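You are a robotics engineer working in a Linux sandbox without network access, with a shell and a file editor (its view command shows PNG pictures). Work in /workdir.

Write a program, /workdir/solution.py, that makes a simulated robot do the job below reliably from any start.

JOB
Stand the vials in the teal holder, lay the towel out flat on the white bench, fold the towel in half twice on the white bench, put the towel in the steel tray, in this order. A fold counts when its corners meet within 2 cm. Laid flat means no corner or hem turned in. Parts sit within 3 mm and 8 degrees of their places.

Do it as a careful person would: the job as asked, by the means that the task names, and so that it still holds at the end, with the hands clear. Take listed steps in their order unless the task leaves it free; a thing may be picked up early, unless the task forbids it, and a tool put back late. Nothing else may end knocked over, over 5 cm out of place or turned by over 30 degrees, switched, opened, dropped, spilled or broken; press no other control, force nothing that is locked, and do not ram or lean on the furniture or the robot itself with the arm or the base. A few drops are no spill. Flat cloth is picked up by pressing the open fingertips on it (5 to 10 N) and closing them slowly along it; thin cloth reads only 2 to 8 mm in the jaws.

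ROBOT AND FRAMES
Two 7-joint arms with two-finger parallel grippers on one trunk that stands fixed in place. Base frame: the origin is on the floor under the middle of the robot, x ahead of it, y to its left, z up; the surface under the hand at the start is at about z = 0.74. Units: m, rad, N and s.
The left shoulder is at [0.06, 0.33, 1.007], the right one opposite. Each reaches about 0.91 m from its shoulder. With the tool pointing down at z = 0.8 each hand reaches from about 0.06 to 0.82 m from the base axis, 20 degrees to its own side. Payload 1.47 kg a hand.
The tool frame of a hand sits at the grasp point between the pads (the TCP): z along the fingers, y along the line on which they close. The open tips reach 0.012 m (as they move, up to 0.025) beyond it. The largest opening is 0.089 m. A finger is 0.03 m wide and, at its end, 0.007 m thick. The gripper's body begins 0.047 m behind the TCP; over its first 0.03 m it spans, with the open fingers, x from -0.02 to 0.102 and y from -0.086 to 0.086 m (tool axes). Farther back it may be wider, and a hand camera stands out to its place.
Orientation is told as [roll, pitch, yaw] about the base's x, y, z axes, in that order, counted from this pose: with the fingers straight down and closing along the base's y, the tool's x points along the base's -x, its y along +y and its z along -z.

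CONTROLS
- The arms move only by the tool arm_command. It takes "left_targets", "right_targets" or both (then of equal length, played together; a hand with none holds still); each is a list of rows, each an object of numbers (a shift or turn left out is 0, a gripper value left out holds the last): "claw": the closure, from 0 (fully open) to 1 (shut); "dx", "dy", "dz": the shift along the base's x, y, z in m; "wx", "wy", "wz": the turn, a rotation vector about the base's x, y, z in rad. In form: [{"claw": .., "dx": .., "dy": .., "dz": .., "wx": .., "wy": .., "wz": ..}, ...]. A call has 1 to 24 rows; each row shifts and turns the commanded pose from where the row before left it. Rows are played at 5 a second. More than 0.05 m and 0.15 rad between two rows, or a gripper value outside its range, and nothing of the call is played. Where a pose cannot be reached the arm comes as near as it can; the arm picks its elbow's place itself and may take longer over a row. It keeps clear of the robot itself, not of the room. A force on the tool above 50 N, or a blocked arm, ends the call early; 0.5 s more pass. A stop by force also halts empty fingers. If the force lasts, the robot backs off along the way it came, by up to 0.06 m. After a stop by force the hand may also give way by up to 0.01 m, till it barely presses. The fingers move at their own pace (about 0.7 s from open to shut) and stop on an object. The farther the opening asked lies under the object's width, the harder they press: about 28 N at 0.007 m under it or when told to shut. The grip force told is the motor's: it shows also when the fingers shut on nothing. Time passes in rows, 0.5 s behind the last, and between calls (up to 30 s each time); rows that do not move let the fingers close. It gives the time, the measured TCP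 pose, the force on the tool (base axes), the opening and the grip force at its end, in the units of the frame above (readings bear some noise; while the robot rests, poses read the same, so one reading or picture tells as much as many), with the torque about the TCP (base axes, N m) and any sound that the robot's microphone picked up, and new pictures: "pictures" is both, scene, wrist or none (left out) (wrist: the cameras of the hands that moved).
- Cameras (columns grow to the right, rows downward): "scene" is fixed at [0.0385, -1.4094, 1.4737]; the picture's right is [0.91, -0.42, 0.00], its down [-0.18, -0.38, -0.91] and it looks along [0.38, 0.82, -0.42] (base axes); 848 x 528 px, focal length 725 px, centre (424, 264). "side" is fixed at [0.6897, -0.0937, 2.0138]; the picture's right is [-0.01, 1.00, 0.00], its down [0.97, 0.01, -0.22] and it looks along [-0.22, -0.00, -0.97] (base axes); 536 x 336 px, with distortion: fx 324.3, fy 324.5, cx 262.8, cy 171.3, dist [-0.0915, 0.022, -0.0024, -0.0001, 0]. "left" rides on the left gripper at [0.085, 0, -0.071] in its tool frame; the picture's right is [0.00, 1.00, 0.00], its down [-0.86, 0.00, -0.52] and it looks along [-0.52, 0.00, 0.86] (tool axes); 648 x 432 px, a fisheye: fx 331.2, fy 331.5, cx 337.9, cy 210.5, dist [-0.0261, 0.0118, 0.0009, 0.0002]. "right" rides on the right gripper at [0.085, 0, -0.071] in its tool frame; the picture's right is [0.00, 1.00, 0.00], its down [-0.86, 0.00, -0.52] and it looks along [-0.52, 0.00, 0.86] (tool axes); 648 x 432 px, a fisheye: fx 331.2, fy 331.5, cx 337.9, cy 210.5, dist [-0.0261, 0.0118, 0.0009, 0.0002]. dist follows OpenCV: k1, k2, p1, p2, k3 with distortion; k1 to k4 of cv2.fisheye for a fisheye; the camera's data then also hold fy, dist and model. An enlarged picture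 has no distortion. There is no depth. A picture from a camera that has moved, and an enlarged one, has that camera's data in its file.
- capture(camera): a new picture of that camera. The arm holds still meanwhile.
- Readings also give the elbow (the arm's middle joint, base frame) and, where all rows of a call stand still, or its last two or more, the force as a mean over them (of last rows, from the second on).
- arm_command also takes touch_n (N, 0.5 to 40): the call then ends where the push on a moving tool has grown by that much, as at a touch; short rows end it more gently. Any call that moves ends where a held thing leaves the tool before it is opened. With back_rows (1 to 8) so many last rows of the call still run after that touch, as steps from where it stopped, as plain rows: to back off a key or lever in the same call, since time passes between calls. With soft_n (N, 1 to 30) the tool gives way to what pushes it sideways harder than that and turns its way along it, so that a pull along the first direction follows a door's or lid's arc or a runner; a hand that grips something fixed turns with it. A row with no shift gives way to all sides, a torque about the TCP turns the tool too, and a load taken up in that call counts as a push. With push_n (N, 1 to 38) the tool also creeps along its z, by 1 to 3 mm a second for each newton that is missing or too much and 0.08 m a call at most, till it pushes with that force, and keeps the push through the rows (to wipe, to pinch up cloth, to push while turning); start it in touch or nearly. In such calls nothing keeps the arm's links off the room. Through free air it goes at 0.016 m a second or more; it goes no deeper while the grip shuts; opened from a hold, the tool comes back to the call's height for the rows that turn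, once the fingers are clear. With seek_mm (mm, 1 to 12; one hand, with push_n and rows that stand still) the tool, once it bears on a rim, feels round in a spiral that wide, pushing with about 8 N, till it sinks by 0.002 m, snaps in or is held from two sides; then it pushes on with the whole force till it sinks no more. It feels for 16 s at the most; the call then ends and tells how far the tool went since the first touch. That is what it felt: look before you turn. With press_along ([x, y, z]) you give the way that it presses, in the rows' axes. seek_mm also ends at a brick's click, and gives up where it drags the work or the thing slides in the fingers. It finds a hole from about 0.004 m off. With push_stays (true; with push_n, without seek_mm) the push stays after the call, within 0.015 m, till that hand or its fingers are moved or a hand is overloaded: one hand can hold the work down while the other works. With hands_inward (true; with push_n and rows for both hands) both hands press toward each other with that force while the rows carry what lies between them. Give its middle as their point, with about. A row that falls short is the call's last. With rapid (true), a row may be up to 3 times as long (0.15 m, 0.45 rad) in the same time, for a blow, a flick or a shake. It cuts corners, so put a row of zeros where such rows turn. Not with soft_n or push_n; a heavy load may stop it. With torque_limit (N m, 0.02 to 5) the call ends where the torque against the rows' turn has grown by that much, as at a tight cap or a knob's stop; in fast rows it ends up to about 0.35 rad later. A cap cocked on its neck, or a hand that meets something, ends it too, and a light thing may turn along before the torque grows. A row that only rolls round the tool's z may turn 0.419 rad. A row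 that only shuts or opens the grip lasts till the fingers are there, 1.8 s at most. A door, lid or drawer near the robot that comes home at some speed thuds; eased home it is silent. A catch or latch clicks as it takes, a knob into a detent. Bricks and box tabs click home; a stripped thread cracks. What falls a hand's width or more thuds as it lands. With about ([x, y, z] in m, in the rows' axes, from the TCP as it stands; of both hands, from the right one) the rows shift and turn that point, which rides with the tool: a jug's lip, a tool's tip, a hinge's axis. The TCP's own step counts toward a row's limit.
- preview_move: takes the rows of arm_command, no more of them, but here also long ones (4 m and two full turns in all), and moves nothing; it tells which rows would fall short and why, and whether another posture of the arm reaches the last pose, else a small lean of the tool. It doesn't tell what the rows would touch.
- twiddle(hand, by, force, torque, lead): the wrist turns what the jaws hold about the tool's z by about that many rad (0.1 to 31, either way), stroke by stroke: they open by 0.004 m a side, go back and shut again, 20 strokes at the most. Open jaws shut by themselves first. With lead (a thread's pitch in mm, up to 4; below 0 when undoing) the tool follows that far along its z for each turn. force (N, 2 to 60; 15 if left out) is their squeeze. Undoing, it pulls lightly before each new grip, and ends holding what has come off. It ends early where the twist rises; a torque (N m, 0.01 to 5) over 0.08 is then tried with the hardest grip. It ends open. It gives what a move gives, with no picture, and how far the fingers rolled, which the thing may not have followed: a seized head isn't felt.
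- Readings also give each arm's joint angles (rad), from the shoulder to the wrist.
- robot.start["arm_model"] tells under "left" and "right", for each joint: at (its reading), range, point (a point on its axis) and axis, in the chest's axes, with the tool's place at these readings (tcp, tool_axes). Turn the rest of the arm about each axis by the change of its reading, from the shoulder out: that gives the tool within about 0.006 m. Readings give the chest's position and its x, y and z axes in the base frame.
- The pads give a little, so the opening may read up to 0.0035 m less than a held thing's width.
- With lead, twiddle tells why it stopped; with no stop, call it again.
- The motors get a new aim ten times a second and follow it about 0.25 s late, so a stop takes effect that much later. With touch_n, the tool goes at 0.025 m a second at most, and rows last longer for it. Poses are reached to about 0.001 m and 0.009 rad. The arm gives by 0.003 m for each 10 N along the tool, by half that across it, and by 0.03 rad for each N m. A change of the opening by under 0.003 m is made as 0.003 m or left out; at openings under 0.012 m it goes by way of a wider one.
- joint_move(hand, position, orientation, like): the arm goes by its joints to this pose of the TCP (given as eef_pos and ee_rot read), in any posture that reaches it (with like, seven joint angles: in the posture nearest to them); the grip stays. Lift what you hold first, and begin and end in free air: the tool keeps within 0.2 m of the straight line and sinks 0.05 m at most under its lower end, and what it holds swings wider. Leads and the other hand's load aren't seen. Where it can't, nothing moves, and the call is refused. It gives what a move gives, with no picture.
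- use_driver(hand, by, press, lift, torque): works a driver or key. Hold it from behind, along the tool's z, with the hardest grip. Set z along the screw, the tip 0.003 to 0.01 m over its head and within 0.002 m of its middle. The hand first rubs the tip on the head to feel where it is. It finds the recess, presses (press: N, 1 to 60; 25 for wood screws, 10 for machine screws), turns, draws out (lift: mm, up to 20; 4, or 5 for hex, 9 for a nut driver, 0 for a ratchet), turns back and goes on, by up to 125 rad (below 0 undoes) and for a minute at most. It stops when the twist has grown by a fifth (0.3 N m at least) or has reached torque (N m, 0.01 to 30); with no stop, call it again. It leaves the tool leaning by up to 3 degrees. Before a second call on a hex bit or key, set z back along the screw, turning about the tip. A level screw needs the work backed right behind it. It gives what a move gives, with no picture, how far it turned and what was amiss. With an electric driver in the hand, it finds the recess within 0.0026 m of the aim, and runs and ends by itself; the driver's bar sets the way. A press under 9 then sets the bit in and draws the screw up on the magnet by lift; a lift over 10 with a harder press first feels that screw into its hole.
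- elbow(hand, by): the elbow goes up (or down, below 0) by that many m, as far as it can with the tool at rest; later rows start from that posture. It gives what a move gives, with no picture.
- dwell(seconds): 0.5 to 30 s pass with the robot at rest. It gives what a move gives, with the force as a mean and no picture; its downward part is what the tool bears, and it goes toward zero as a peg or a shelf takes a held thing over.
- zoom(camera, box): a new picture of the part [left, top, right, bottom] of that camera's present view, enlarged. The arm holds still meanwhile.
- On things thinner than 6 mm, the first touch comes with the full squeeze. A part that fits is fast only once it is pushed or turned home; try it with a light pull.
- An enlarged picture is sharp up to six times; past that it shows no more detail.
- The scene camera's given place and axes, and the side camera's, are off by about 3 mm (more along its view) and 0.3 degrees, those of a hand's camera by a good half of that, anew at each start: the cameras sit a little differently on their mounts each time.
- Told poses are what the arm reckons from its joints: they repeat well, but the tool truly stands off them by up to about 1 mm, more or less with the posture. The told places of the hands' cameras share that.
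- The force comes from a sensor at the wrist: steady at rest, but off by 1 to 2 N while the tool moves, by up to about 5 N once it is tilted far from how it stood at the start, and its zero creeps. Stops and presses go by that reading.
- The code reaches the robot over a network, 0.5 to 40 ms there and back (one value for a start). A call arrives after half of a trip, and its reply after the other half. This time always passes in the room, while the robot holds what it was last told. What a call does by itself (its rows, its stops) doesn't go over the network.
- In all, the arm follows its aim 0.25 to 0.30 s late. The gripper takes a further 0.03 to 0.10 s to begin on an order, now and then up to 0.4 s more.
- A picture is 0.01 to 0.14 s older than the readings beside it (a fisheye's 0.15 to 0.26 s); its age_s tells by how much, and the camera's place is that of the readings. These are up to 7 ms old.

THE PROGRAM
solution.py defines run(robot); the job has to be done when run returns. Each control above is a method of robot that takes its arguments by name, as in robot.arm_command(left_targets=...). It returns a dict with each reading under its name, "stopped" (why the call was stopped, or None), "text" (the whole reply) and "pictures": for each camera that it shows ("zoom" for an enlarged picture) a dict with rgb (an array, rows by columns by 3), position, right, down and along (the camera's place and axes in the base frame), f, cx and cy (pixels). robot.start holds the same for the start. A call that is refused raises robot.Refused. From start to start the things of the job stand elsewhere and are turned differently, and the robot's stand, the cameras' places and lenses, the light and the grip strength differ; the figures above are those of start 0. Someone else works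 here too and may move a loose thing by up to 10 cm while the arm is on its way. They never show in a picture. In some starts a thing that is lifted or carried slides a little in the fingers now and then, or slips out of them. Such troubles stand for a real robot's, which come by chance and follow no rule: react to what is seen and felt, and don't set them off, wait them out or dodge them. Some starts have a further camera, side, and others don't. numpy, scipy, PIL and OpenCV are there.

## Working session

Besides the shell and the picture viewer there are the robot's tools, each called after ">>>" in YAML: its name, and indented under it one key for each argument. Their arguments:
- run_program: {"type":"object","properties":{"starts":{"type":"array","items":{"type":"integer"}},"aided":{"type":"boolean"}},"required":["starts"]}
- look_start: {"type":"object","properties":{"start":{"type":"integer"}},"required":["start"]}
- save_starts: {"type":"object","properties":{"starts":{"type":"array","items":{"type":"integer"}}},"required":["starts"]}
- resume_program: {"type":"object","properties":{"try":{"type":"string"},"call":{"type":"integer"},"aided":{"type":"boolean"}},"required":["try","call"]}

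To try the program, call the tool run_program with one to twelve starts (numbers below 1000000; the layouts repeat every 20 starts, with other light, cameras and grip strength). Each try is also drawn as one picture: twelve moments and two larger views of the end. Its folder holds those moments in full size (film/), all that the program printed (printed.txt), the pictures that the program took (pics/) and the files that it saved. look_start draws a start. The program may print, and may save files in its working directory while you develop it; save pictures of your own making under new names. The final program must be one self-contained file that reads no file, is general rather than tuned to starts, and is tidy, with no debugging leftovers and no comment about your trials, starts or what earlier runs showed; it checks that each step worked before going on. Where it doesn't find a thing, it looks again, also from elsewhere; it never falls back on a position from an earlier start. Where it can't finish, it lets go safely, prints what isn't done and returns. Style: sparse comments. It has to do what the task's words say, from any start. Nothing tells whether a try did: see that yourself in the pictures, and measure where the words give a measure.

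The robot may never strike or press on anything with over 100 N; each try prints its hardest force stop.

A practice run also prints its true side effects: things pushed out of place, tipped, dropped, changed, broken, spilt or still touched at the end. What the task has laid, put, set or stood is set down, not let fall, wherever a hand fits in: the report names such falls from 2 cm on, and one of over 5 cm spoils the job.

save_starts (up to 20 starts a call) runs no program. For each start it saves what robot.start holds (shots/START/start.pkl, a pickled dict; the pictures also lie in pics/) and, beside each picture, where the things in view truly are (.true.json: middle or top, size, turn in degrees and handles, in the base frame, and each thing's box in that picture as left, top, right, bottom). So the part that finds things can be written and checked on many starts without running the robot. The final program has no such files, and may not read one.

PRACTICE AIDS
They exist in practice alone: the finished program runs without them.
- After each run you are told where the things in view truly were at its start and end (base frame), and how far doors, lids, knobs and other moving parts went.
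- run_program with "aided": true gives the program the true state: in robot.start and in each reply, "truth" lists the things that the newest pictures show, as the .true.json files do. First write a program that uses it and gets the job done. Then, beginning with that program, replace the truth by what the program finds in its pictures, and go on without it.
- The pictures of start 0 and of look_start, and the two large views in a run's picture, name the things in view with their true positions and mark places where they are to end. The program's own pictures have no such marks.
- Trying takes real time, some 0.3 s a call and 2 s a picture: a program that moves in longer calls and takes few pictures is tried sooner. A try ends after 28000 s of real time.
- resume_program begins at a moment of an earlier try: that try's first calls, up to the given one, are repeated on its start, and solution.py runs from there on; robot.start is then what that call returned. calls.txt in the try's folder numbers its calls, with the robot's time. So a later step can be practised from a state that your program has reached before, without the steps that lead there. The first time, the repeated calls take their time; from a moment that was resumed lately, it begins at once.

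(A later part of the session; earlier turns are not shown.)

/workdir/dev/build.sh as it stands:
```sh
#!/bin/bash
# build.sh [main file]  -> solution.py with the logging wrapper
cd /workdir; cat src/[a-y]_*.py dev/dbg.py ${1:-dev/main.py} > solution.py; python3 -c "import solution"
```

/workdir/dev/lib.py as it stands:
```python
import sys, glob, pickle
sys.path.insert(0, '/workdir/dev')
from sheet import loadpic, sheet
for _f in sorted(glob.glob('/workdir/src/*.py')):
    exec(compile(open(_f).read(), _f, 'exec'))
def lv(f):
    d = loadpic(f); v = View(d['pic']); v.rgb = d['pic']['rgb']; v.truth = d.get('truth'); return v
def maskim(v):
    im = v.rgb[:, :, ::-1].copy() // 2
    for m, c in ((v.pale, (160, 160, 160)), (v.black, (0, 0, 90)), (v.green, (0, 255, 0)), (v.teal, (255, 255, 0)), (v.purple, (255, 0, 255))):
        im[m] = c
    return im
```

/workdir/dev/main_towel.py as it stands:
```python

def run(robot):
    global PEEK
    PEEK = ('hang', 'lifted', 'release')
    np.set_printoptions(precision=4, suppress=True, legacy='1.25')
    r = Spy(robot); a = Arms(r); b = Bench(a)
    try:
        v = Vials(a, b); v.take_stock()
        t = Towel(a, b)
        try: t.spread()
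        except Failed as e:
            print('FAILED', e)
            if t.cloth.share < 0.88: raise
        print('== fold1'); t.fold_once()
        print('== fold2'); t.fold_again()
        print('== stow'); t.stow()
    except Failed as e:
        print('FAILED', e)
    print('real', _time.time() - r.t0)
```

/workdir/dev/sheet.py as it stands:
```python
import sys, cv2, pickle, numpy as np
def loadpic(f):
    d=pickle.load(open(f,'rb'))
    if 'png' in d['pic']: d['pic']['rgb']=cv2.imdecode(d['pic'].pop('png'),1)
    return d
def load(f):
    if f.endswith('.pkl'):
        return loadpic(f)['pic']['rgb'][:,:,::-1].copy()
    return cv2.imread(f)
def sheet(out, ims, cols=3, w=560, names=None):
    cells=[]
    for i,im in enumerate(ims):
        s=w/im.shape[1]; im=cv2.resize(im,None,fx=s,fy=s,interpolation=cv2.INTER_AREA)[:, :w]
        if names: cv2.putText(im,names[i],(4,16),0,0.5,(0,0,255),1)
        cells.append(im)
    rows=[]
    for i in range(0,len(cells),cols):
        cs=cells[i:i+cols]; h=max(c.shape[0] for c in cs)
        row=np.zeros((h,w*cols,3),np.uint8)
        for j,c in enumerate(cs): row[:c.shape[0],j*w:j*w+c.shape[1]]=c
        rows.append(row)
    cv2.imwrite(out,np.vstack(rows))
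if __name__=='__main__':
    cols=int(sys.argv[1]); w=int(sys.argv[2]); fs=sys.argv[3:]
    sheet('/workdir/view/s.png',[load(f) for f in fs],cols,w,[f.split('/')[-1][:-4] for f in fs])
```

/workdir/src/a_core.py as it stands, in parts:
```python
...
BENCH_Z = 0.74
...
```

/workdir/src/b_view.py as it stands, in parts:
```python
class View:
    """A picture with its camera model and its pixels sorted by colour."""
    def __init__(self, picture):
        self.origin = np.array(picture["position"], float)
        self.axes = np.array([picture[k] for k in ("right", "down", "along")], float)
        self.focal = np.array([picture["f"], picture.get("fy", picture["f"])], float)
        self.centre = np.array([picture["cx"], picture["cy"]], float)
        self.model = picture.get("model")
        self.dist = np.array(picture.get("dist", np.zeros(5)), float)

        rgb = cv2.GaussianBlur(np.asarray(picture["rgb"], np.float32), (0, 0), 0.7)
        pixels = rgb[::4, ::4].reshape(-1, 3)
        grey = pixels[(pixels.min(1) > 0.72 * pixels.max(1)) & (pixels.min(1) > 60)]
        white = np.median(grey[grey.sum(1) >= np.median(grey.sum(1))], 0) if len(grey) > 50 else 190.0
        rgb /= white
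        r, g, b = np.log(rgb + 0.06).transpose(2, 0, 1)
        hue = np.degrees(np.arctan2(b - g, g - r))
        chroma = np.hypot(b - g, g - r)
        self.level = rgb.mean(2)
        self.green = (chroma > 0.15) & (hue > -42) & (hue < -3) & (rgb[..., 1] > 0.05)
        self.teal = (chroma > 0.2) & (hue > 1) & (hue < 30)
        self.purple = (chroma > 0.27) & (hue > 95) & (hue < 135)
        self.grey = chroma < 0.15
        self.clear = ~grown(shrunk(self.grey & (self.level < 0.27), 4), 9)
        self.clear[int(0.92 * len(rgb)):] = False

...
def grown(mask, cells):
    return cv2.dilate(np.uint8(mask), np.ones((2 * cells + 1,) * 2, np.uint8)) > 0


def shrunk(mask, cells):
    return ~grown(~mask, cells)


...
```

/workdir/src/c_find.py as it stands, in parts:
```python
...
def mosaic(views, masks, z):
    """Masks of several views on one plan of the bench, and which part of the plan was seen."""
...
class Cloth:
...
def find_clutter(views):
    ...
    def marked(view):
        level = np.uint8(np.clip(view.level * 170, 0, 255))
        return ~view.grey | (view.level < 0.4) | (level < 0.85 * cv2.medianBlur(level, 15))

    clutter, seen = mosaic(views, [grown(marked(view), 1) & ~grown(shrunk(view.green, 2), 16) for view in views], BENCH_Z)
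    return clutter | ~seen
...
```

View /workdir/view/s.png

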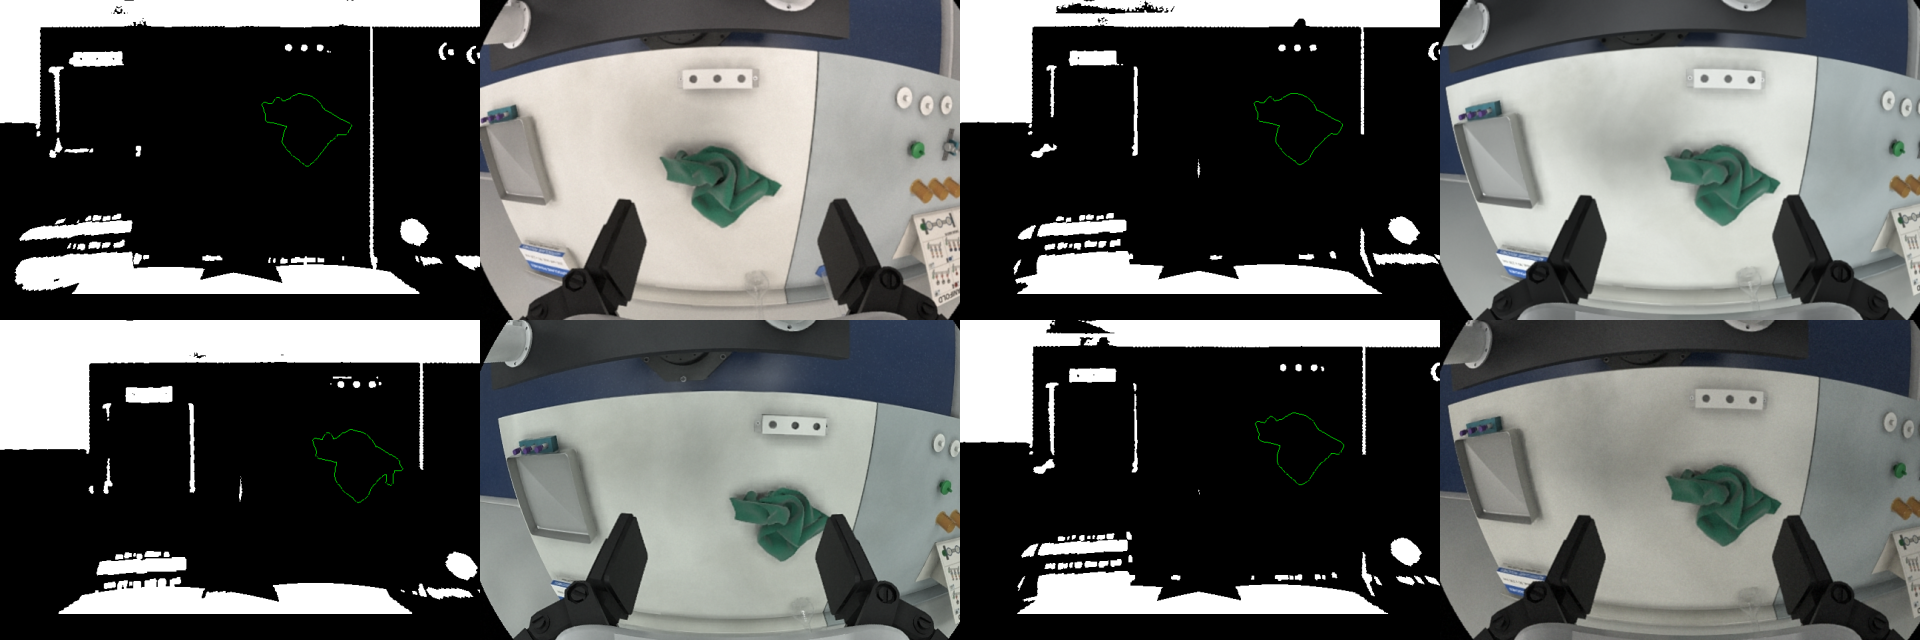

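```bash
cd /workdir && cat > /tmp/t1.py <<'EOF'
exec(open('/workdir/dev/lib.py').read())
ims=[]
for s in range(20):
    d = pickle.load(open(f'shots/{s}/start.pkl','rb'))
    v = View(d['pictures']['left']); v.rgb = d['pictures']['left']['rgb']
    ims.append(maskim(v))
    p=d['pictures']['left']; print(s, p['rgb'].shape, p['f'], p['cx'], p['cy'], p.get('model'), np.round(np.array(p['position'])-d['left_eef_pos'],3), np.round(p['along'],2))
sheet('view/s.png', ims, 5, 384)
EOF
sed -i 's/for m, c in ((v.pale, (160, 160, 160)), (v.black, (0, 0, 90)),/for m, c in ((v.grey, (160, 160, 160)), (~v.clear, (0, 0, 90)),/' dev/lib.py; python3 /tmp/t1.py
```

```text
0 (432, 648, 3) 331.2 337.9 210.5 fisheye [-0.086  0.     0.07 ] [ 0.52  0.   -0.85]
1 (432, 648, 3) 331.2 337.9 210.5 fisheye [-0.085 -0.001  0.07 ] [ 0.52 -0.   -0.86]
2 (432, 648, 3) 331.2 337.9 210.5 fisheye [-0.085  0.     0.07 ] [ 0.52  0.   -0.86]
3 (432, 648, 3) 331.2 337.9 210.5 fisheye [-0.085  0.     0.07 ] [ 0.52  0.   -0.86]
4 (432, 648, 3) 331.2 337.9 210.5 fisheye [-0.086 -0.001  0.07 ] [ 0.52 -0.   -0.85]
5 (432, 648, 3) 331.2 337.9 210.5 fisheye [-0.085 -0.     0.07 ] [ 0.52 -0.   -0.86]
6 (432, 648, 3) 331.2 337.9 210.5 fisheye [-0.085 -0.     0.07 ] [ 0.52 -0.   -0.86]
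7 (432, 648, 3) 331.2 337.9 210.5 fisheye [-0.085  0.     0.07 ] [ 0.52 -0.   -0.86]
8 (432, 648, 3) 331.2 337.9 210.5 fisheye [-0.085 -0.001  0.07 ] [ 0.52  0.   -0.86]
9 (432, 648, 3) 331.2 337.9 210.5 fisheye [-0.085  0.     0.07 ] [ 0.52  0.   -0.85]
10 (432, 648, 3) 331.2 337.9 210.5 fisheye [-0.085  0.     0.07 ] [ 0.52  0.   -0.86]
11 (432, 648, 3) 331.2 337.9 210.5 fisheye [-0.085 -0.     0.07 ] [ 0.52 -0.   -0.86]
12 (432, 648, 3) 331.2 337.9 210.5 fisheye [-0.085  0.     0.07 ] [ 0.52  0.   -0.86]
13 (432, 648, 3) 331.2 337.9 210.5 fisheye [-0.085  0.     0.07 ] [ 0.52 -0.   -0.86]
14 (432, 648, 3) 331.2 337.9 210.5 fisheye [-0.085 -0.     0.07 ] [ 0.52  0.   -0.86]
15 (432, 648, 3) 331.2 337.9 210.5 fisheye [-0.085  0.     0.07 ] [ 0.52 -0.   -0.85]
16 (432, 648, 3) 331.2 337.9 210.5 fisheye [-0.085  0.001  0.07 ] [ 0.52 -0.   -0.86]
17 (432, 648, 3) 331.2 337.9 210.5 fisheye [-0.085  0.     0.07 ] [ 0.52 -0.   -0.86]
18 (432, 648, 3) 331.2 337.9 210.5 fisheye [-0.085  0.     0.07 ] [ 0.52 -0.   -0.86]
19 (432, 648, 3) 331.2 337.9 210.5 fisheye [-0.085 -0.001  0.07 ] [ 0.52  0.   -0.86]
```

View /workdir/view/s.png

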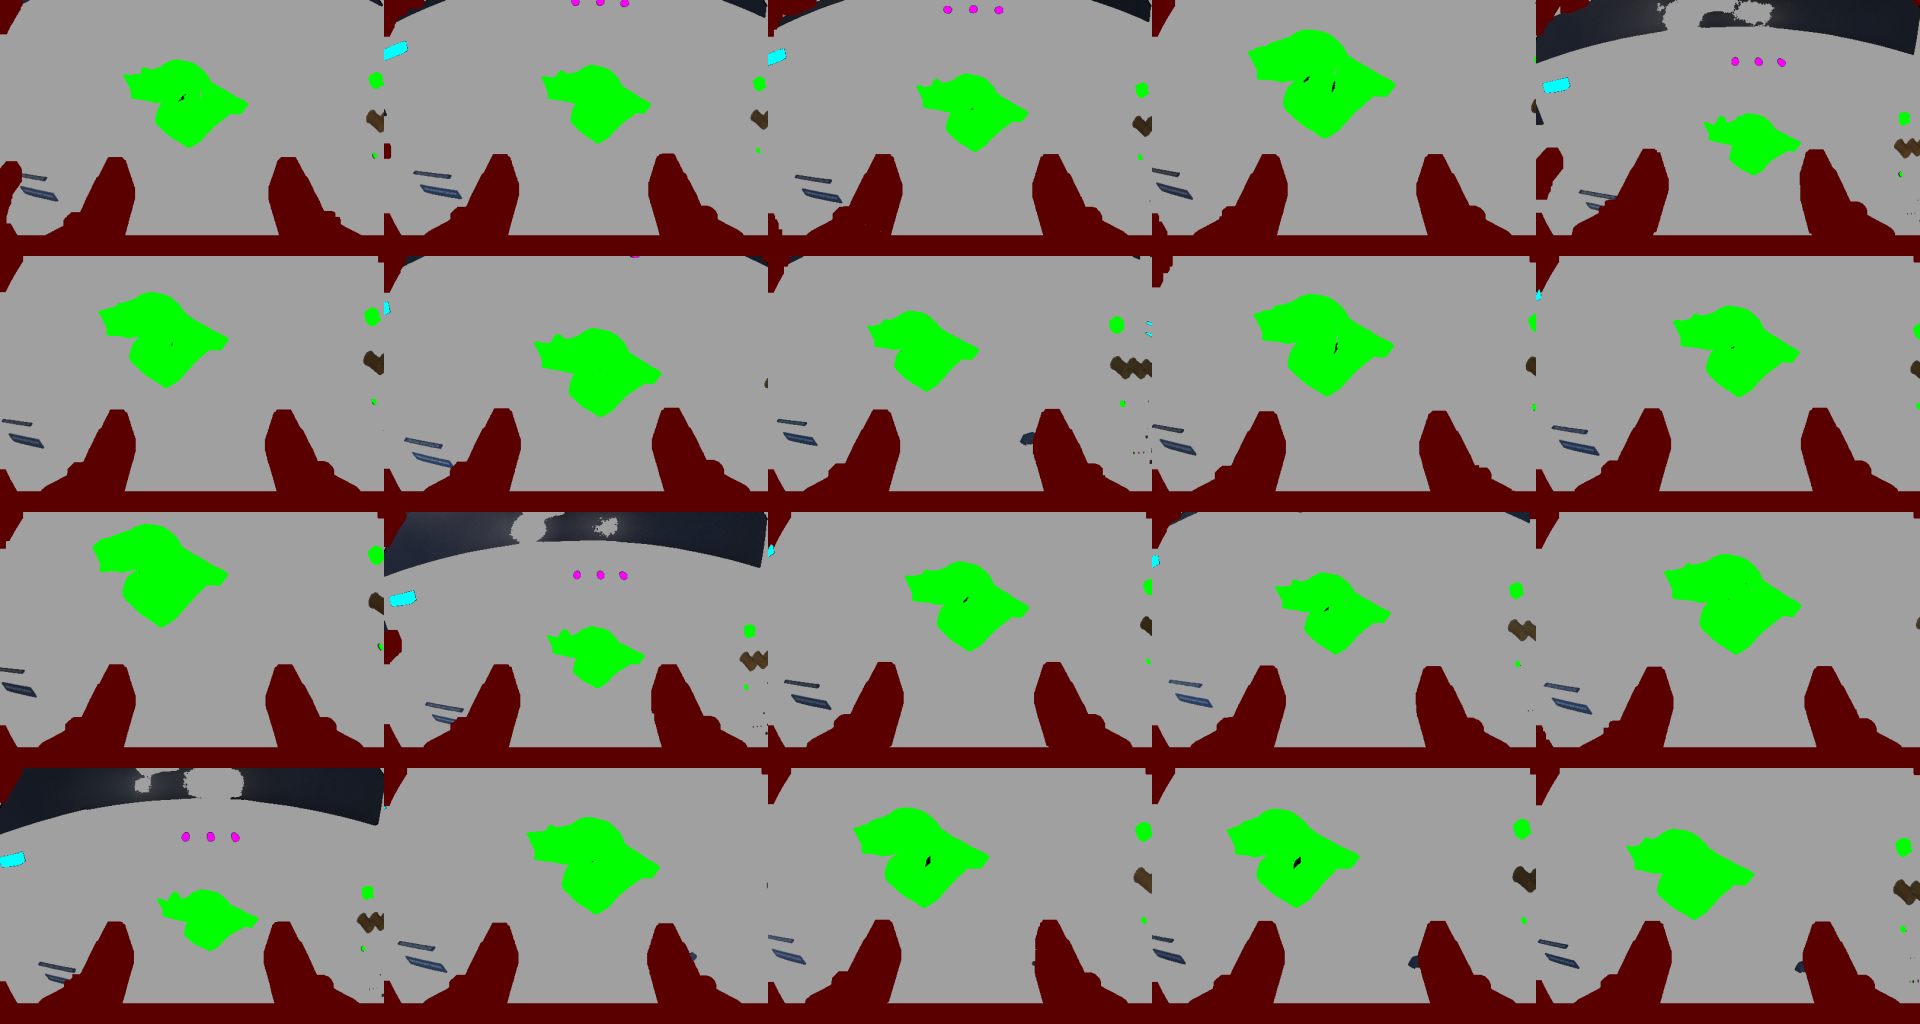

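```bash
cd /workdir && python3 - <<'EOF'
s = open('src/b_view.py').read()
s = s.replace("self.clear = ~grown(shrunk(self.grey & (self.level < 0.27), 4), 9)", "black = cv2.medianBlur(np.uint8(self.grey & (self.level < 0.3)), 5) > 0\n        self.clear = ~grown(shrunk(black, 4), 8)")
open('src/b_view.py','w').write(s)
s = open('src/c_find.py').read()
s = s.replace('''        return ~view.grey | (view.level < 0.4) | (level < 0.85 * cv2.medianBlur(level, 15))

    clutter, seen = mosaic(views, [grown(marked(view), 1) & ~grown(shrunk(view.green, 2), 16) for view in views], BENCH_Z)''', '''        marks = ~view.grey | (view.level < 0.4) | (level < 0.85 * cv2.medianBlur(level, 15))
        return grown(marks, 1) & ~grown(shrunk(view.green, 2) | ~view.clear, 16)

    clutter, seen = mosaic(views, [marked(view) for view in views], BENCH_Z)''')
open('src/c_find.py','w').write(s)
EOF
dev/build.sh dev/main_towel.py
```

```text
(no output)
```

>>> run_program:
  starts: [0,1,4,11,16,19]
  aided: true

```text
start 0: the program ran to its end; ended at 179 s after 110 calls; force stops 1, the hardest at 50 N; side effects: none; picture: runs/017_start0/film.png
truly, at the start (base frame, m): spore vial middle [0.261, 0.24, 0.774], turned -90.0 degrees; spore vial middle [0.261, 0.195, 0.774], turned -90.0 degrees; spore vial middle [0.261, 0.15, 0.774], turned -90.0 degrees; towel middle [0.473, 0.19, 0.761], its own corners [[0.473, 0.168, 0.741], [0.423, 0.067, 0.75], [0.546, 0.221, 0.741], [0.496, 0.336, 0.741]], 24% lying open; white bench top [0.543, -0.105, 0.74], turned -90.0 degrees; tray top [0.427, -0.415, 0.744], turned -90.0 degrees; steel tray middle [0.409, -0.415, 0.76], turned -90.0 degrees
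truly, at the end (base frame, m): spore vial middle [0.261, 0.24, 0.774], turned -90.0 degrees; spore vial middle [0.261, 0.195, 0.774], turned -90.0 degrees; spore vial middle [0.261, 0.15, 0.774], turned -90.0 degrees; towel middle [0.55, -0.315, 0.774], its own corners [[0.553, -0.244, 0.741], [0.566, -0.414, 0.741], [0.56, -0.307, 0.788], [0.634, -0.284, 0.741]], 15% lying open; white bench top [0.543, -0.105, 0.74], turned -90.0 degrees; tray top [0.427, -0.415, 0.744], turned -90.0 degrees; steel tray middle [0.409, -0.415, 0.76], turned -90.0 degrees
85, 0.879]] d [163, 174, 349, 357, 391, 391]
  peek release 64 [0.0016, 0.0016]
  TRUE n64 open 0.49 top 0.762 [[0.353, -0.159, 0.745], [0.326, -0.157, 0.741], [0.356, 0.2, 0.741], [0.372, 0.19, 0.762]] d [27, 28, 350, 351, 358, 359]
cloth share 0.479 whole 1 ragged 0.003 sides [0.356 0.17  0.361 0.174] missing [0.005 0.002 0.008 0.005] quad [[0.345, 0.2], [0.327, -0.156], [0.497, -0.167], [0.519, 0.193]]
  TRUE n68 open 0.49 top 0.767 [[0.402, -0.142, 0.764], [0.328, -0.155, 0.741], [0.352, 0.199, 0.741], [0.359, 0.184, 0.767]] d [31, 79, 329, 341, 345, 355]
== fold2
take left [0.345  0.1995] [0.35   0.1999] 0.0
take right [0.5192 0.1931] [0.5151 0.1898] -3.14
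goal left [ 0.3275 -0.1559] [ 0.322  -0.1417] 0.0019
goal right [ 0.4974 -0.1672] [ 0.4871 -0.1608] 0.0024
  TRUE n80 open 0.28 top 0.884 [[0.398, -0.127, 0.762], [0.321, -0.137, 0.741], [0.483, 0.047, 0.745], [0.34, -0.004, 0.864]] d [80, 170, 182, 193, 194, 245]
  peek release 83 [0.0019, 0.0019]
  TRUE n83 open 0.27 top 0.870 [[0.398, -0.127, 0.762], [0.321, -0.138, 0.741], [0.482, 0.043, 0.747], [0.333, -0.034, 0.849]] d [81, 143, 150, 190, 196, 242]
cloth share 0.261 whole 1 ragged 0.002 sides [0.191 0.169 0.197 0.177] missing [0.004 0.003 0.004 0.007] quad [[0.337, 0.052], [0.321, -0.138], [0.489, -0.154], [0.514, 0.042]]
  TRUE n89 open 0.27 top 0.783 [[0.394, -0.126, 0.764], [0.321, -0.137, 0.741], [0.475, 0.052, 0.756], [0.332, -0.099, 0.749]] d [40, 69, 77, 196, 208, 244]
== stow
take left [0.3373 0.0521] [0.338 0.054] 4.62
take right [ 0.3206 -0.1378] [ 0.3213 -0.1363] -4.8
  peek lifted 100 [0.0032, 0.0]
  TRUE n100 open 0.23 top 0.822 [[0.391, -0.117, 0.744], [0.311, -0.119, 0.751], [0.454, 0.072, 0.763], [0.33, -0.081, 0.779]] d [51, 79, 80, 198, 200, 239]
  peek hang 103 [0.0032, 0.0]
  TRUE n103 open 0.15 top 0.914 [[0.552, -0.241, 0.741], [0.571, -0.403, 0.774], [0.651, -0.272, 0.827], [0.588, -0.279, 0.741]] d [52, 107, 129, 135, 162, 166]
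  peek release 106 [0.0035, 0.0]
  TRUE n106 open 0.14 top 0.807 [[0.553, -0.244, 0.741], [0.562, -0.413, 0.749], [0.553, -0.309, 0.791], [0.622, -0.289, 0.743]] d [82, 82, 86, 113, 138, 169]
cloth share 0.127 whole 1 ragged 0.014 sides [0.152 0.115 0.159 0.092] missing [0.001 0.003 0.005 0.01 ] quad [[0.552, -0.224], [0.464, -0.347], [0.569, -0.394], [0.639, -0.251]]
  TRUE n110 open 0.15 top 0.805 [[0.553, -0.244, 0.741], [0.566, -0.414, 0.741], [0.56, -0.307, 0.788], [0.634, -0.284, 0.741]] d [79, 90, 91, 117, 147, 170]
real 783.0291550159454

start 1: the program ran to its end; ended at 141 s after 79 calls; force stops 0; side effects: none; picture: runs/017_start1/film.png
truly, at the start (base frame, m): spore vial middle [0.261, 0.34, 0.774], turned -90.0 degrees; spore vial middle [0.261, 0.295, 0.774], turned -90.0 degrees; spore vial middle [0.261, 0.25, 0.774], turned -90.0 degrees; towel middle [0.473, 0.29, 0.761], its own corners [[0.473, 0.268, 0.741], [0.423, 0.167, 0.75], [0.546, 0.321, 0.741], [0.496, 0.436, 0.741]], 24% lying open; white bench top [0.543, -0.005, 0.74], turned -90.0 degrees; tray top [0.427, -0.315, 0.744], turned -90.0 degrees; steel tray middle [0.409, -0.315, 0.76], turned -90.0 degrees
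truly, at the end (base frame, m): spore vial middle [0.261, 0.34, 0.774], turned -90.0 degrees; spore vial middle [0.261, 0.295, 0.774], turned -90.0 degrees; spore vial middle [0.261, 0.25, 0.774], turned -90.0 degrees; towel middle [0.556, 0.039, 0.744], its own corners [[0.612, -0.206, 0.751], [0.384, 0.048, 0.749], [0.644, 0.28, 0.749], [0.413, 0.05, 0.746]], 53% lying open; white bench top [0.543, -0.005, 0.74], turned -90.0 degrees; tray top [0.427, -0.315, 0.744], turned -90.0 degrees
008, 0.741], [0.323, -0.22, 0.755]] d [18, 233, 243, 313, 324, 328]
cloth share 0.297 whole 1 ragged 0.048 sides [0.191 0.216 0.351 0.213] missing [0.145 0.019 0.005 0.059] quad [[0.602, 0.012], [0.412, -0.009], [0.35, -0.216], [0.698, -0.178]]
  TRUE n51 open 0.31 top 0.795 [[0.639, -0.178, 0.747], [0.31, -0.222, 0.758], [0.369, 0.008, 0.741], [0.325, -0.218, 0.753]] d [16, 231, 238, 317, 328, 332]
corners [([0.639, -0.17], 1.53), ([0.373, 0.005], 1.59), ([0.289, -0.207], 1.75), ([0.416, 0.015], 2.01), ([0.355, -0.051], 2.08), ([0.443, -0.019], 2.47)]
pair Corner(p=array([ 0.6392, -0.1697]), out=array([ 0.9999, -0.0112]), angle=1.5323537367737128) Corner(p=array([ 0.2888, -0.2066]), out=array([-0.9415, -0.3369]), angle=1.7480565298864836) True
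take left [ 0.6392 -0.1697] None 3.25
cloth share 0.297 whole 1 ragged 0.033 sides [0.188 0.215 0.35  0.222] missing [0.149 0.019 0.003 0.058] quad [[0.598, 0.018], [0.412, -0.01], [0.35, -0.216], [0.699, -0.18]]
  TRUE n58 open 0.31 top 0.795 [[0.639, -0.178, 0.747], [0.31, -0.222, 0.758], [0.369, 0.008, 0.741], [0.325, -0.218, 0.753]] d [16, 231, 238, 317, 328, 332]
corners [([0.641, -0.174], 1.48), ([0.373, 0.005], 1.6), ([0.303, -0.223], 1.77), ([0.416, 0.015], 2.02), ([0.355, -0.051], 2.08), ([0.289, -0.19], 2.19), ([0.443, -0.019], 2.47)]
pair Corner(p=array([ 0.6412, -0.1737]), out=array([ 0.9818, -0.1898]), angle=1.4841303571245401) Corner(p=array([0.3731, 0.0046]), out=array([-0.8211,  0.5708]), angle=1.6029117470427188) False
take left [0.3731 0.0046] [0.3734 0.0069] 2.53
take right [ 0.6412 -0.1737] [ 0.639  -0.1744] -3.33
spot [0.502 0.034]
apart 0.4283051197129533 [ 0.3 -0.7  0.3] [ 0.3  0.2 -0.2] 0.0032 0.0032
  peek hang 70 [0.0032, 0.0032]
  TRUE n70 open 0.27 top 1.121 [[0.292, -0.198, 1.114], [0.244, 0.037, 0.859], [0.293, 0.266, 1.119], [0.242, 0.038, 0.905]] d [46, 317, 319, 350, 350, 464]
  peek release 73 [0.0032, 0.0032]
  TRUE n73 open 0.48 top 0.770 [[0.63, -0.186, 0.759], [0.384, 0.046, 0.748], [0.631, 0.273, 0.762], [0.412, 0.044, 0.745]] d [28, 317, 317, 336, 338, 459]
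cloth share 0.511 whole 1 ragged 0.059 sides [0.389 0.035 0.395 0.187] missing [0.039 0.027 0.023 0.006] quad [[0.343, 0.049], [0.656, -0.182], [0.642, -0.213], [0.498, 0.154]]
  TRUE n79 open 0.53 top 0.759 [[0.612, -0.206, 0.751], [0.384, 0.048, 0.749], [0.644, 0.28, 0.749], [0.413, 0.05, 0.746]] d [29, 324, 326, 341, 348, 487]
FAILED the towel would not lie flat
FAILED the towel would not lie flat
real 612.0684077739716

start 4: the program ran to its end; ended at 252 s after 119 calls; force stops 0; side effects: none; picture: runs/017_start4/film.png
truly, at the start (base frame, m): spore vial middle [0.361, 0.24, 0.774], turned -90.0 degrees; spore vial middle [0.361, 0.195, 0.774], turned -90.0 degrees; spore vial middle [0.361, 0.15, 0.774], turned -90.0 degrees; towel middle [0.573, 0.19, 0.761], its own corners [[0.573, 0.168, 0.741], [0.523, 0.067, 0.75], [0.646, 0.221, 0.741], [0.596, 0.336, 0.741]], 24% lying open; white bench top [0.643, -0.105, 0.74], turned -90.0 degrees; tray top [0.527, -0.415, 0.744], turned -90.0 degrees; steel tray middle [0.509, -0.415, 0.76], turned -90.0 degrees
truly, at the end (base frame, m): spore vial middle [0.361, 0.24, 0.774], turned -90.0 degrees; spore vial middle [0.361, 0.195, 0.774], turned -90.0 degrees; spore vial middle [0.361, 0.15, 0.774], turned -90.0 degrees; towel middle [0.407, -0.224, 0.753], its own corners [[0.63, -0.203, 0.747], [0.338, -0.347, 0.741], [0.358, -0.114, 0.741], [0.371, -0.348, 0.742]], 36% lying open; white bench top [0.643, -0.105, 0.74], turned -90.0 degrees; tray top [0.527, -0.415, 0.744], turned -90.0 degrees; steel tray middle [0.509, -0.415, 0.76], turned -90.0 degrees
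2542] 3.92
take right [0.3988 0.0023] [0.3974 0.0044] -2.36
spot [ 0.5   -0.082]
apart 0.4204164753184997 [ 0.2 -0.5  0.1] [ 0.4 -0.4  0. ] 0.0 0.0
  peek hang 80 [0.0, 0.0]
  TRUE n80 open 0.57 top 0.772 [[0.391, 0.009, 0.744], [0.648, -0.22, 0.741], [0.458, 0.0, 0.741], [0.643, 0.252, 0.741]] d [68, 291, 313, 344, 350, 472]
  peek release 83 [0.0, 0.0]
  TRUE n83 open 0.57 top 0.772 [[0.391, 0.009, 0.744], [0.651, -0.22, 0.741], [0.458, 0.0, 0.741], [0.643, 0.252, 0.741]] d [68, 293, 313, 346, 350, 472]
cloth share 0.561 whole 0 ragged 0.071 sides [0.415 0.002 0.43  0.177] missing [0.017 0.054 0.052 0.005] quad [[0.376, 0.012], [0.683, -0.267], [0.684, -0.265], [0.51, 0.128]]
  TRUE n89 open 0.58 top 0.771 [[0.391, 0.01, 0.744], [0.649, -0.221, 0.741], [0.458, 0.0, 0.741], [0.647, 0.251, 0.741]] d [68, 292, 314, 346, 352, 472]
cloth share 0.575 whole 1 ragged 0.065 sides [0.105 0.42  0.091 0.475] missing [0.003 0.023 0.055 0.129] quad [[0.454, 0.081], [0.372, 0.014], [0.683, -0.268], [0.649, -0.352]]
  TRUE n92 open 0.58 top 0.771 [[0.391, 0.01, 0.744], [0.649, -0.221, 0.741], [0.458, 0.0, 0.741], [0.647, 0.251, 0.741]] d [68, 292, 314, 346, 352, 472]
corners [([0.647, 0.251], 1.69), ([0.65, -0.223], 1.71), ([0.395, 0.017], 1.85), ([0.669, 0.22], 2.37), ([0.683, -0.166], 2.42)]
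pair Corner(p=array([0.6466, 0.2512]), out=array([0.1637, 0.9865]), angle=1.6912452393453956) Corner(p=array([0.3948, 0.0166]), out=array([-0.9754,  0.2204]), angle=1.8470671508251006) True
take left [0.6466 0.2512] [0.6425 0.2556] 3.89
take right [0.3948 0.0166] [0.3914 0.01  ] -2.39
spot [ 0.5   -0.082]
apart 0.4318486430114794 [ 0.3 -0.3 -0.1] [ 0.3  0.2 -0.1] 0.0004 0.002
  peek hang 110 [0.0004, 0.002]
  TRUE n110 open 0.18 top 1.107 [[0.283, -0.314, 1.107], [0.246, -0.37, 0.776], [0.363, -0.109, 0.741], [0.249, -0.354, 0.791]] d [22, 275, 288, 320, 338, 427]
  peek release 113 [0.0004, 0.002]
  TRUE n113 open 0.35 top 0.786 [[0.622, -0.214, 0.75], [0.338, -0.347, 0.741], [0.358, -0.114, 0.741], [0.371, -0.349, 0.742]] d [33, 234, 235, 282, 285, 314]
cloth share 0.352 whole 1 ragged 0.041 sides [0.225 0.21  0.387 0.248] missing [0.12  0.004 0.021 0.048] quad [[0.481, -0.033], [0.292, -0.157], [0.323, -0.365], [0.67, -0.194]]
  TRUE n119 open 0.36 top 0.786 [[0.63, -0.203, 0.747], [0.338, -0.347, 0.741], [0.358, -0.114, 0.741], [0.371, -0.348, 0.742]] d [33, 234, 234, 286, 297, 326]
FAILED the towel would not lie flat
FAILED the towel would not lie flat
real 760.9330642223358

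start 11: the program ran to its end; ended at 173 s after 98 calls; force stops 0; side effects: none; picture: runs/017_start11/film.png
truly, at the start (base frame, m): spore vial middle [0.411, 0.29, 0.774], turned -90.0 degrees; spore vial middle [0.411, 0.245, 0.774], turned -90.0 degrees; spore vial middle [0.411, 0.2, 0.774], turned -90.0 degrees; towel middle [0.623, 0.24, 0.761], its own corners [[0.623, 0.218, 0.741], [0.573, 0.117, 0.75], [0.696, 0.271, 0.741], [0.646, 0.386, 0.741]], 24% lying open; white bench top [0.693, -0.055, 0.74], turned -90.0 degrees; tray top [0.577, -0.365, 0.744], turned -90.0 degrees; steel tray middle [0.559, -0.365, 0.76], turned -90.0 degrees
truly, at the end (base frame, m): spore vial middle [0.411, 0.29, 0.774], turned -90.0 degrees; spore vial middle [0.411, 0.245, 0.774], turned -90.0 degrees; spore vial middle [0.411, 0.2, 0.774], turned -90.0 degrees; towel middle [0.614, 0.038, 0.748], its own corners [[0.685, -0.194, 0.746], [0.535, 0.041, 0.741], [0.717, 0.267, 0.741], [0.454, 0.037, 0.741]], 43% lying open; white bench top [0.693, -0.055, 0.74], turned -90.0 degrees; tray top [0.577, -0.365, 0.744], turned -90.0 degrees
4 ]
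apart 0.2386771021838598 [ 0.1 -1.  -0.2] [ 0.1  1.2 -0.4] 0.0029 0.004
  peek hang 64 [0.0029, 0.004]
  TRUE n64 open 0.09 top 1.140 [[0.402, -0.081, 0.843], [0.325, -0.135, 1.059], [0.338, 0.095, 1.118], [0.353, -0.144, 1.08]] d [36, 236, 238, 242, 250, 333]
  peek release 67 [0.0029, 0.004]
  TRUE n67 open 0.20 top 0.785 [[0.476, -0.071, 0.741], [0.671, -0.129, 0.758], [0.706, 0.094, 0.763], [0.706, -0.132, 0.743]] d [38, 204, 226, 227, 238, 284]
cloth share 0.215 whole 1 ragged 0.036 sides [0.244 0.181 0.112 0.173] missing [0.007 0.004 0.036 0.008] quad [[0.714, 0.036], [0.5, -0.082], [0.648, -0.187], [0.747, -0.134]]
  TRUE n73 open 0.22 top 0.792 [[0.476, -0.071, 0.741], [0.667, -0.123, 0.753], [0.712, 0.083, 0.75], [0.708, -0.135, 0.746]] d [43, 198, 211, 218, 241, 282]
corners [([0.714, 0.077], 0.99), ([0.487, -0.07], 1.0), ([0.738, -0.165], 1.82), ([0.763, -0.12], 2.24), ([0.649, -0.007], 2.24), ([0.743, -0.063], 2.47), ([0.688, -0.163], 2.56)]
pair Corner(p=array([0.7143, 0.0769]), out=array([0.3001, 0.9539]), angle=0.991773661589759) Corner(p=array([ 0.4874, -0.07  ]), out=array([-1.   , -0.004]), angle=0.9988129724383337) False
take left [0.7143 0.0769] [0.7147 0.0789] 4.41
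take right [ 0.4874 -0.07  ] [ 0.4854 -0.0663] -3.14
spot [ 0.546 -0.04 ]
apart 0.42955343582823313 [ 0.4  0.2 -0.1] [ 0.   0.2 -0.4] 0.0024 0.0036
  peek hang 86 [0.0024, 0.0036]
  TRUE n86 open 0.22 top 1.123 [[0.338, -0.278, 1.108], [0.393, -0.039, 0.896], [0.337, 0.192, 1.122], [0.339, -0.046, 0.873]] d [59, 324, 328, 330, 344, 470]
  peek release 89 [0.0024, 0.0036]
  TRUE n89 open 0.39 top 0.770 [[0.676, -0.187, 0.75], [0.535, 0.041, 0.741], [0.675, 0.28, 0.766], [0.454, 0.037, 0.741]] d [81, 268, 278, 316, 329, 467]
cloth share 0.416 whole 0 ragged 0.034 sides [0.234 0.216 0.386 0.191] missing [0.079 0.03  0.014 0.012] quad [[0.486, 0.189], [0.483, -0.045], [0.682, -0.13], [0.665, 0.256]]
  TRUE n95 open 0.43 top 0.775 [[0.685, -0.194, 0.746], [0.535, 0.041, 0.741], [0.717, 0.267, 0.741], [0.454, 0.037, 0.741]] d [81, 279, 290, 327, 349, 462]
cloth share 0.418 whole 1 ragged 0.034 sides [0.244 0.214 0.394 0.189] missing [0.08  0.033 0.013 0.014] quad [[0.489, 0.195], [0.484, -0.048], [0.681, -0.132], [0.666, 0.261]]
  TRUE n98 open 0.43 top 0.775 [[0.685, -0.194, 0.746], [0.535, 0.041, 0.741], [0.717, 0.267, 0.741], [0.454, 0.037, 0.741]] d [81, 279, 290, 327, 349, 462]
FAILED the towel would not lie flat
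FAILED the towel would not lie flat
real 747.4456913471222

start 16: the program ran to its end; ended at 159 s after 94 calls; force stops 1, the hardest at 50 N; side effects: none; picture: runs/017_start16/film.png
truly, at the start (base frame, m): spore vial middle [0.261, 0.24, 0.774], turned -90.0 degrees; spore vial middle [0.261, 0.195, 0.774], turned -90.0 degrees; spore vial middle [0.261, 0.15, 0.774], turned -90.0 degrees; towel middle [0.473, 0.19, 0.761], its own corners [[0.473, 0.168, 0.741], [0.423, 0.067, 0.75], [0.546, 0.221, 0.741], [0.496, 0.336, 0.741]], 24% lying open; white bench top [0.543, -0.105, 0.74], turned -90.0 degrees; tray top [0.427, -0.415, 0.744], turned -90.0 degrees; steel tray middle [0.409, -0.415, 0.76], turned -90.0 degrees
truly, at the end (base frame, m): spore vial middle [0.261, 0.24, 0.774], turned -90.0 degrees; spore vial middle [0.264, 0.191, 0.774], turned -91.0 degrees; spore vial middle [0.266, 0.152, 0.774], turned -87.0 degrees; towel middle [0.614, -0.029, 0.749], its own corners [[0.661, 0.168, 0.741], [0.672, -0.175, 0.741], [0.595, 0.061, 0.742], [0.478, -0.049, 0.741]], 33% lying open; white bench top [0.543, -0.105, 0.74], turned -90.0 degrees; tray top [0.427, -0.415, 0.744], turned -90.0 degrees
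0.1359] 4.83
take right [ 0.3651 -0.2146] [ 0.3654 -0.2171] -4.59
spot [0.504 0.   ]
apart 0.42857429418884296 [-0.1 -0.4 -1. ] [-0.1 -0.2  0.1] 0.0024 0.0
  peek hang 67 [0.0024, 0.0]
  TRUE n67 open 0.26 top 1.111 [[0.259, 0.28, 0.763], [0.409, 0.046, 0.742], [0.265, 0.255, 0.811], [0.292, 0.227, 1.097]] d [54, 263, 279, 289, 340, 415]
  peek release 70 [0.0029, 0.0]
  TRUE n70 open 0.43 top 0.772 [[0.314, 0.311, 0.752], [0.453, 0.054, 0.744], [0.335, 0.264, 0.751], [0.631, 0.225, 0.741]] d [51, 241, 247, 292, 299, 329]
cloth share 0.415 whole 0 ragged 0.045 sides [0.058 0.252 0.176 0.234] missing [0.005 0.017 0.001 0.004] quad [[0.302, 0.069], [0.359, 0.06], [0.506, 0.265], [0.334, 0.302]]
  TRUE n74 open 0.43 top 0.772 [[0.313, 0.31, 0.75], [0.453, 0.054, 0.743], [0.335, 0.265, 0.75], [0.63, 0.219, 0.75]] d [50, 242, 242, 292, 299, 330]
cloth share 0.413 whole 1 ragged 0.037 sides [0.338 0.113 0.284 0.292] missing [0.041 0.042 0.006 0.002] quad [[0.297, 0.012], [0.614, 0.131], [0.613, 0.244], [0.334, 0.301]]
  TRUE n77 open 0.43 top 0.772 [[0.313, 0.31, 0.75], [0.453, 0.054, 0.743], [0.335, 0.265, 0.75], [0.63, 0.219, 0.75]] d [50, 242, 242, 292, 299, 330]
corners [([0.309, 0.305], 0.85), ([0.451, 0.051], 1.6), ([0.639, 0.193], 2.06), ([0.317, 0.049], 2.08), ([0.631, 0.229], 2.37)]
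pair Corner(p=array([0.3094, 0.3049]), out=array([-0.7669,  0.6418]), angle=0.8470341300794835) Corner(p=array([0.4509, 0.0514]), out=array([ 0.7965, -0.6047]), angle=1.6038241422064434) False
take left [0.3094 0.3049] [0.3128 0.3042] 5.59
take right [0.4509 0.0514] [0.4531 0.0509] -3.79
spot [0.504 0.   ]
apart 0.32370499123834845 [-0.3 -1.4 -0.3] [-0.1  1.3 -0.1] 0.0029 0.0019
  peek hang 87 [0.0029, 0.0019]
  TRUE n87 open 0.15 top 1.128 [[0.296, 0.168, 1.11], [0.296, -0.18, 1.108], [0.26, 0.069, 1.057], [0.327, -0.031, 0.884]] d [118, 211, 257, 271, 303, 348]
  peek release 90 [0.0024, 0.0019]
  TRUE n90 open 0.32 top 0.777 [[0.664, 0.168, 0.753], [0.663, -0.18, 0.752], [0.596, 0.063, 0.742], [0.478, -0.049, 0.741]] d [126, 163, 227, 252, 286, 348]
cloth share 0.317 whole 1 ragged 0.043 sides [0.229 0.21  0.359 0.179] missing [0.066 0.063 0.019 0.005] quad [[0.495, 0.095], [0.481, -0.133], [0.684, -0.189], [0.658, 0.169]]
  TRUE n94 open 0.33 top 0.774 [[0.661, 0.168, 0.741], [0.672, -0.175, 0.741], [0.595, 0.061, 0.742], [0.478, -0.049, 0.741]] d [126, 161, 231, 248, 284, 343]
FAILED the towel would not lie flat
FAILED the towel would not lie flat
real 706.081613779068

start 19: the program ran to its end; ended at 217 s after 122 calls; force stops 0; side effects: none; picture: runs/017_start19/film.png
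truly, at the start (base frame, m): spore vial middle [0.311, 0.39, 0.774], turned -90.0 degrees; spore vial middle [0.311, 0.345, 0.774], turned -90.0 degrees; spore vial middle [0.311, 0.3, 0.774], turned -90.0 degrees; towel middle [0.523, 0.34, 0.761], its own corners [[0.523, 0.318, 0.741], [0.473, 0.217, 0.75], [0.596, 0.371, 0.741], [0.546, 0.486, 0.741]], 24% lying open; white bench top [0.593, 0.045, 0.74], turned -90.0 degrees; tray top [0.477, -0.265, 0.744], turned -90.0 degrees; steel tray middle [0.459, -0.265, 0.76], turned -90.0 degrees
truly, at the end (base frame, m): spore vial middle [0.311, 0.39, 0.774], turned -90.0 degrees; spore vial middle [0.311, 0.345, 0.774], turned -90.0 degrees; spore vial middle [0.315, 0.303, 0.774], turned -88.0 degrees; towel middle [0.516, 0.045, 0.745], its own corners [[0.388, -0.109, 0.744], [0.42, -0.097, 0.758], [0.69, 0.097, 0.741], [0.418, 0.24, 0.756]], 61% lying open; white bench top [0.593, 0.045, 0.74], turned -90.0 degrees; tray top [0.477, -0.265, 0.744], turned -90.0 degrees; measuring flask middle [0.859, 0.445, 0.845], turned -80.0 degrees
 469]
cloth share 0.780 whole 1 ragged 0.056 sides [0.359 0.246 0.332 0.331] missing [0.004 0.026 0.001 0.001] quad [[0.373, 0.196], [0.468, -0.15], [0.701, -0.071], [0.697, 0.261]]
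  TRUE n84 open 0.79 top 0.761 [[0.626, -0.072, 0.743], [0.441, -0.122, 0.741], [0.373, 0.191, 0.743], [0.714, 0.254, 0.741]] d [192, 320, 338, 347, 365, 465]
corners [([0.443, -0.121], 1.46), ([0.709, 0.259], 1.59), ([0.373, 0.191], 1.6), ([0.701, -0.093], 2.04)]
pair Corner(p=array([ 0.4431, -0.1206]), out=array([-0.8178, -0.5755]), angle=1.4560579615793408) Corner(p=array([0.3731, 0.1906]), out=array([-0.879 ,  0.4768]), angle=1.60470677749539) True
take left [0.3731 0.1906] [0.3743 0.1919] 4.93
take right [ 0.4431 -0.1206] [ 0.4563 -0.1269] -4.49
spot [0.554 0.092]
apart 0.32487446408953186 [ 0.1 -2.5  0.8] [ 0.5  2.2 -0.5] 0.0017 0.0027
  peek hang 95 [0.0017, 0.0027]
  TRUE n95 open 0.08 top 1.119 [[0.375, -0.1, 0.779], [0.346, -0.082, 1.103], [0.345, 0.267, 1.106], [0.355, 0.236, 0.754]] d [326, 338, 349, 354, 472, 492]
  peek release 98 [0.0017, 0.0027]
  TRUE n98 open 0.93 top 0.762 [[0.395, -0.107, 0.743], [0.713, -0.082, 0.748], [0.715, 0.265, 0.753], [0.379, 0.244, 0.754]] d [319, 337, 347, 352, 467, 491]
cloth share 0.954 whole 1 ragged 0.006 sides [0.356 0.342 0.351 0.353] missing [0.003 0.006 0.008 0.004] quad [[0.378, 0.244], [0.396, -0.111], [0.738, -0.095], [0.731, 0.256]]
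  TRUE n102 open 0.96 top 0.755 [[0.393, -0.106, 0.743], [0.724, -0.093, 0.753], [0.734, 0.251, 0.741], [0.384, 0.244, 0.754]] d [331, 344, 350, 350, 479, 494]
FAILED the towel would not lie flat
== fold1
take left [0.7308 0.256 ] [0.7329 0.2536] 4.73
take right [ 0.7378 -0.0952] [ 0.7317 -0.0934] -4.69
goal left [0.3779 0.2443] None 0.0
goal right [ 0.3964 -0.1108] None 0.0017
  TRUE n113 open 0.97 top 0.786 [[0.402, -0.104, 0.743], [0.722, -0.087, 0.786], [0.743, 0.249, 0.741], [0.397, 0.247, 0.754]] d [323, 340, 346, 351, 467, 491]
  peek release 116 [0.0, 0.0017]
  TRUE n116 open 0.61 top 0.770 [[0.375, -0.107, 0.744], [0.418, -0.098, 0.752], [0.685, 0.095, 0.741], [0.413, 0.245, 0.753]] d [45, 311, 330, 343, 354, 370]
cloth share 0.600 whole 1 ragged 0.047 sides [0.385 0.222 0.286 0.284] missing [0.023 0.017 0.027 0.03 ] quad [[0.407, 0.262], [0.384, -0.123], [0.605, -0.1], [0.679, 0.177]]
  TRUE n120 open 0.61 top 0.769 [[0.388, -0.109, 0.744], [0.42, -0.097, 0.758], [0.69, 0.097, 0.741], [0.418, 0.24, 0.756]] d [37, 308, 333, 337, 350, 366]
== fold2
FAILED take
real 843.2405896186829
```

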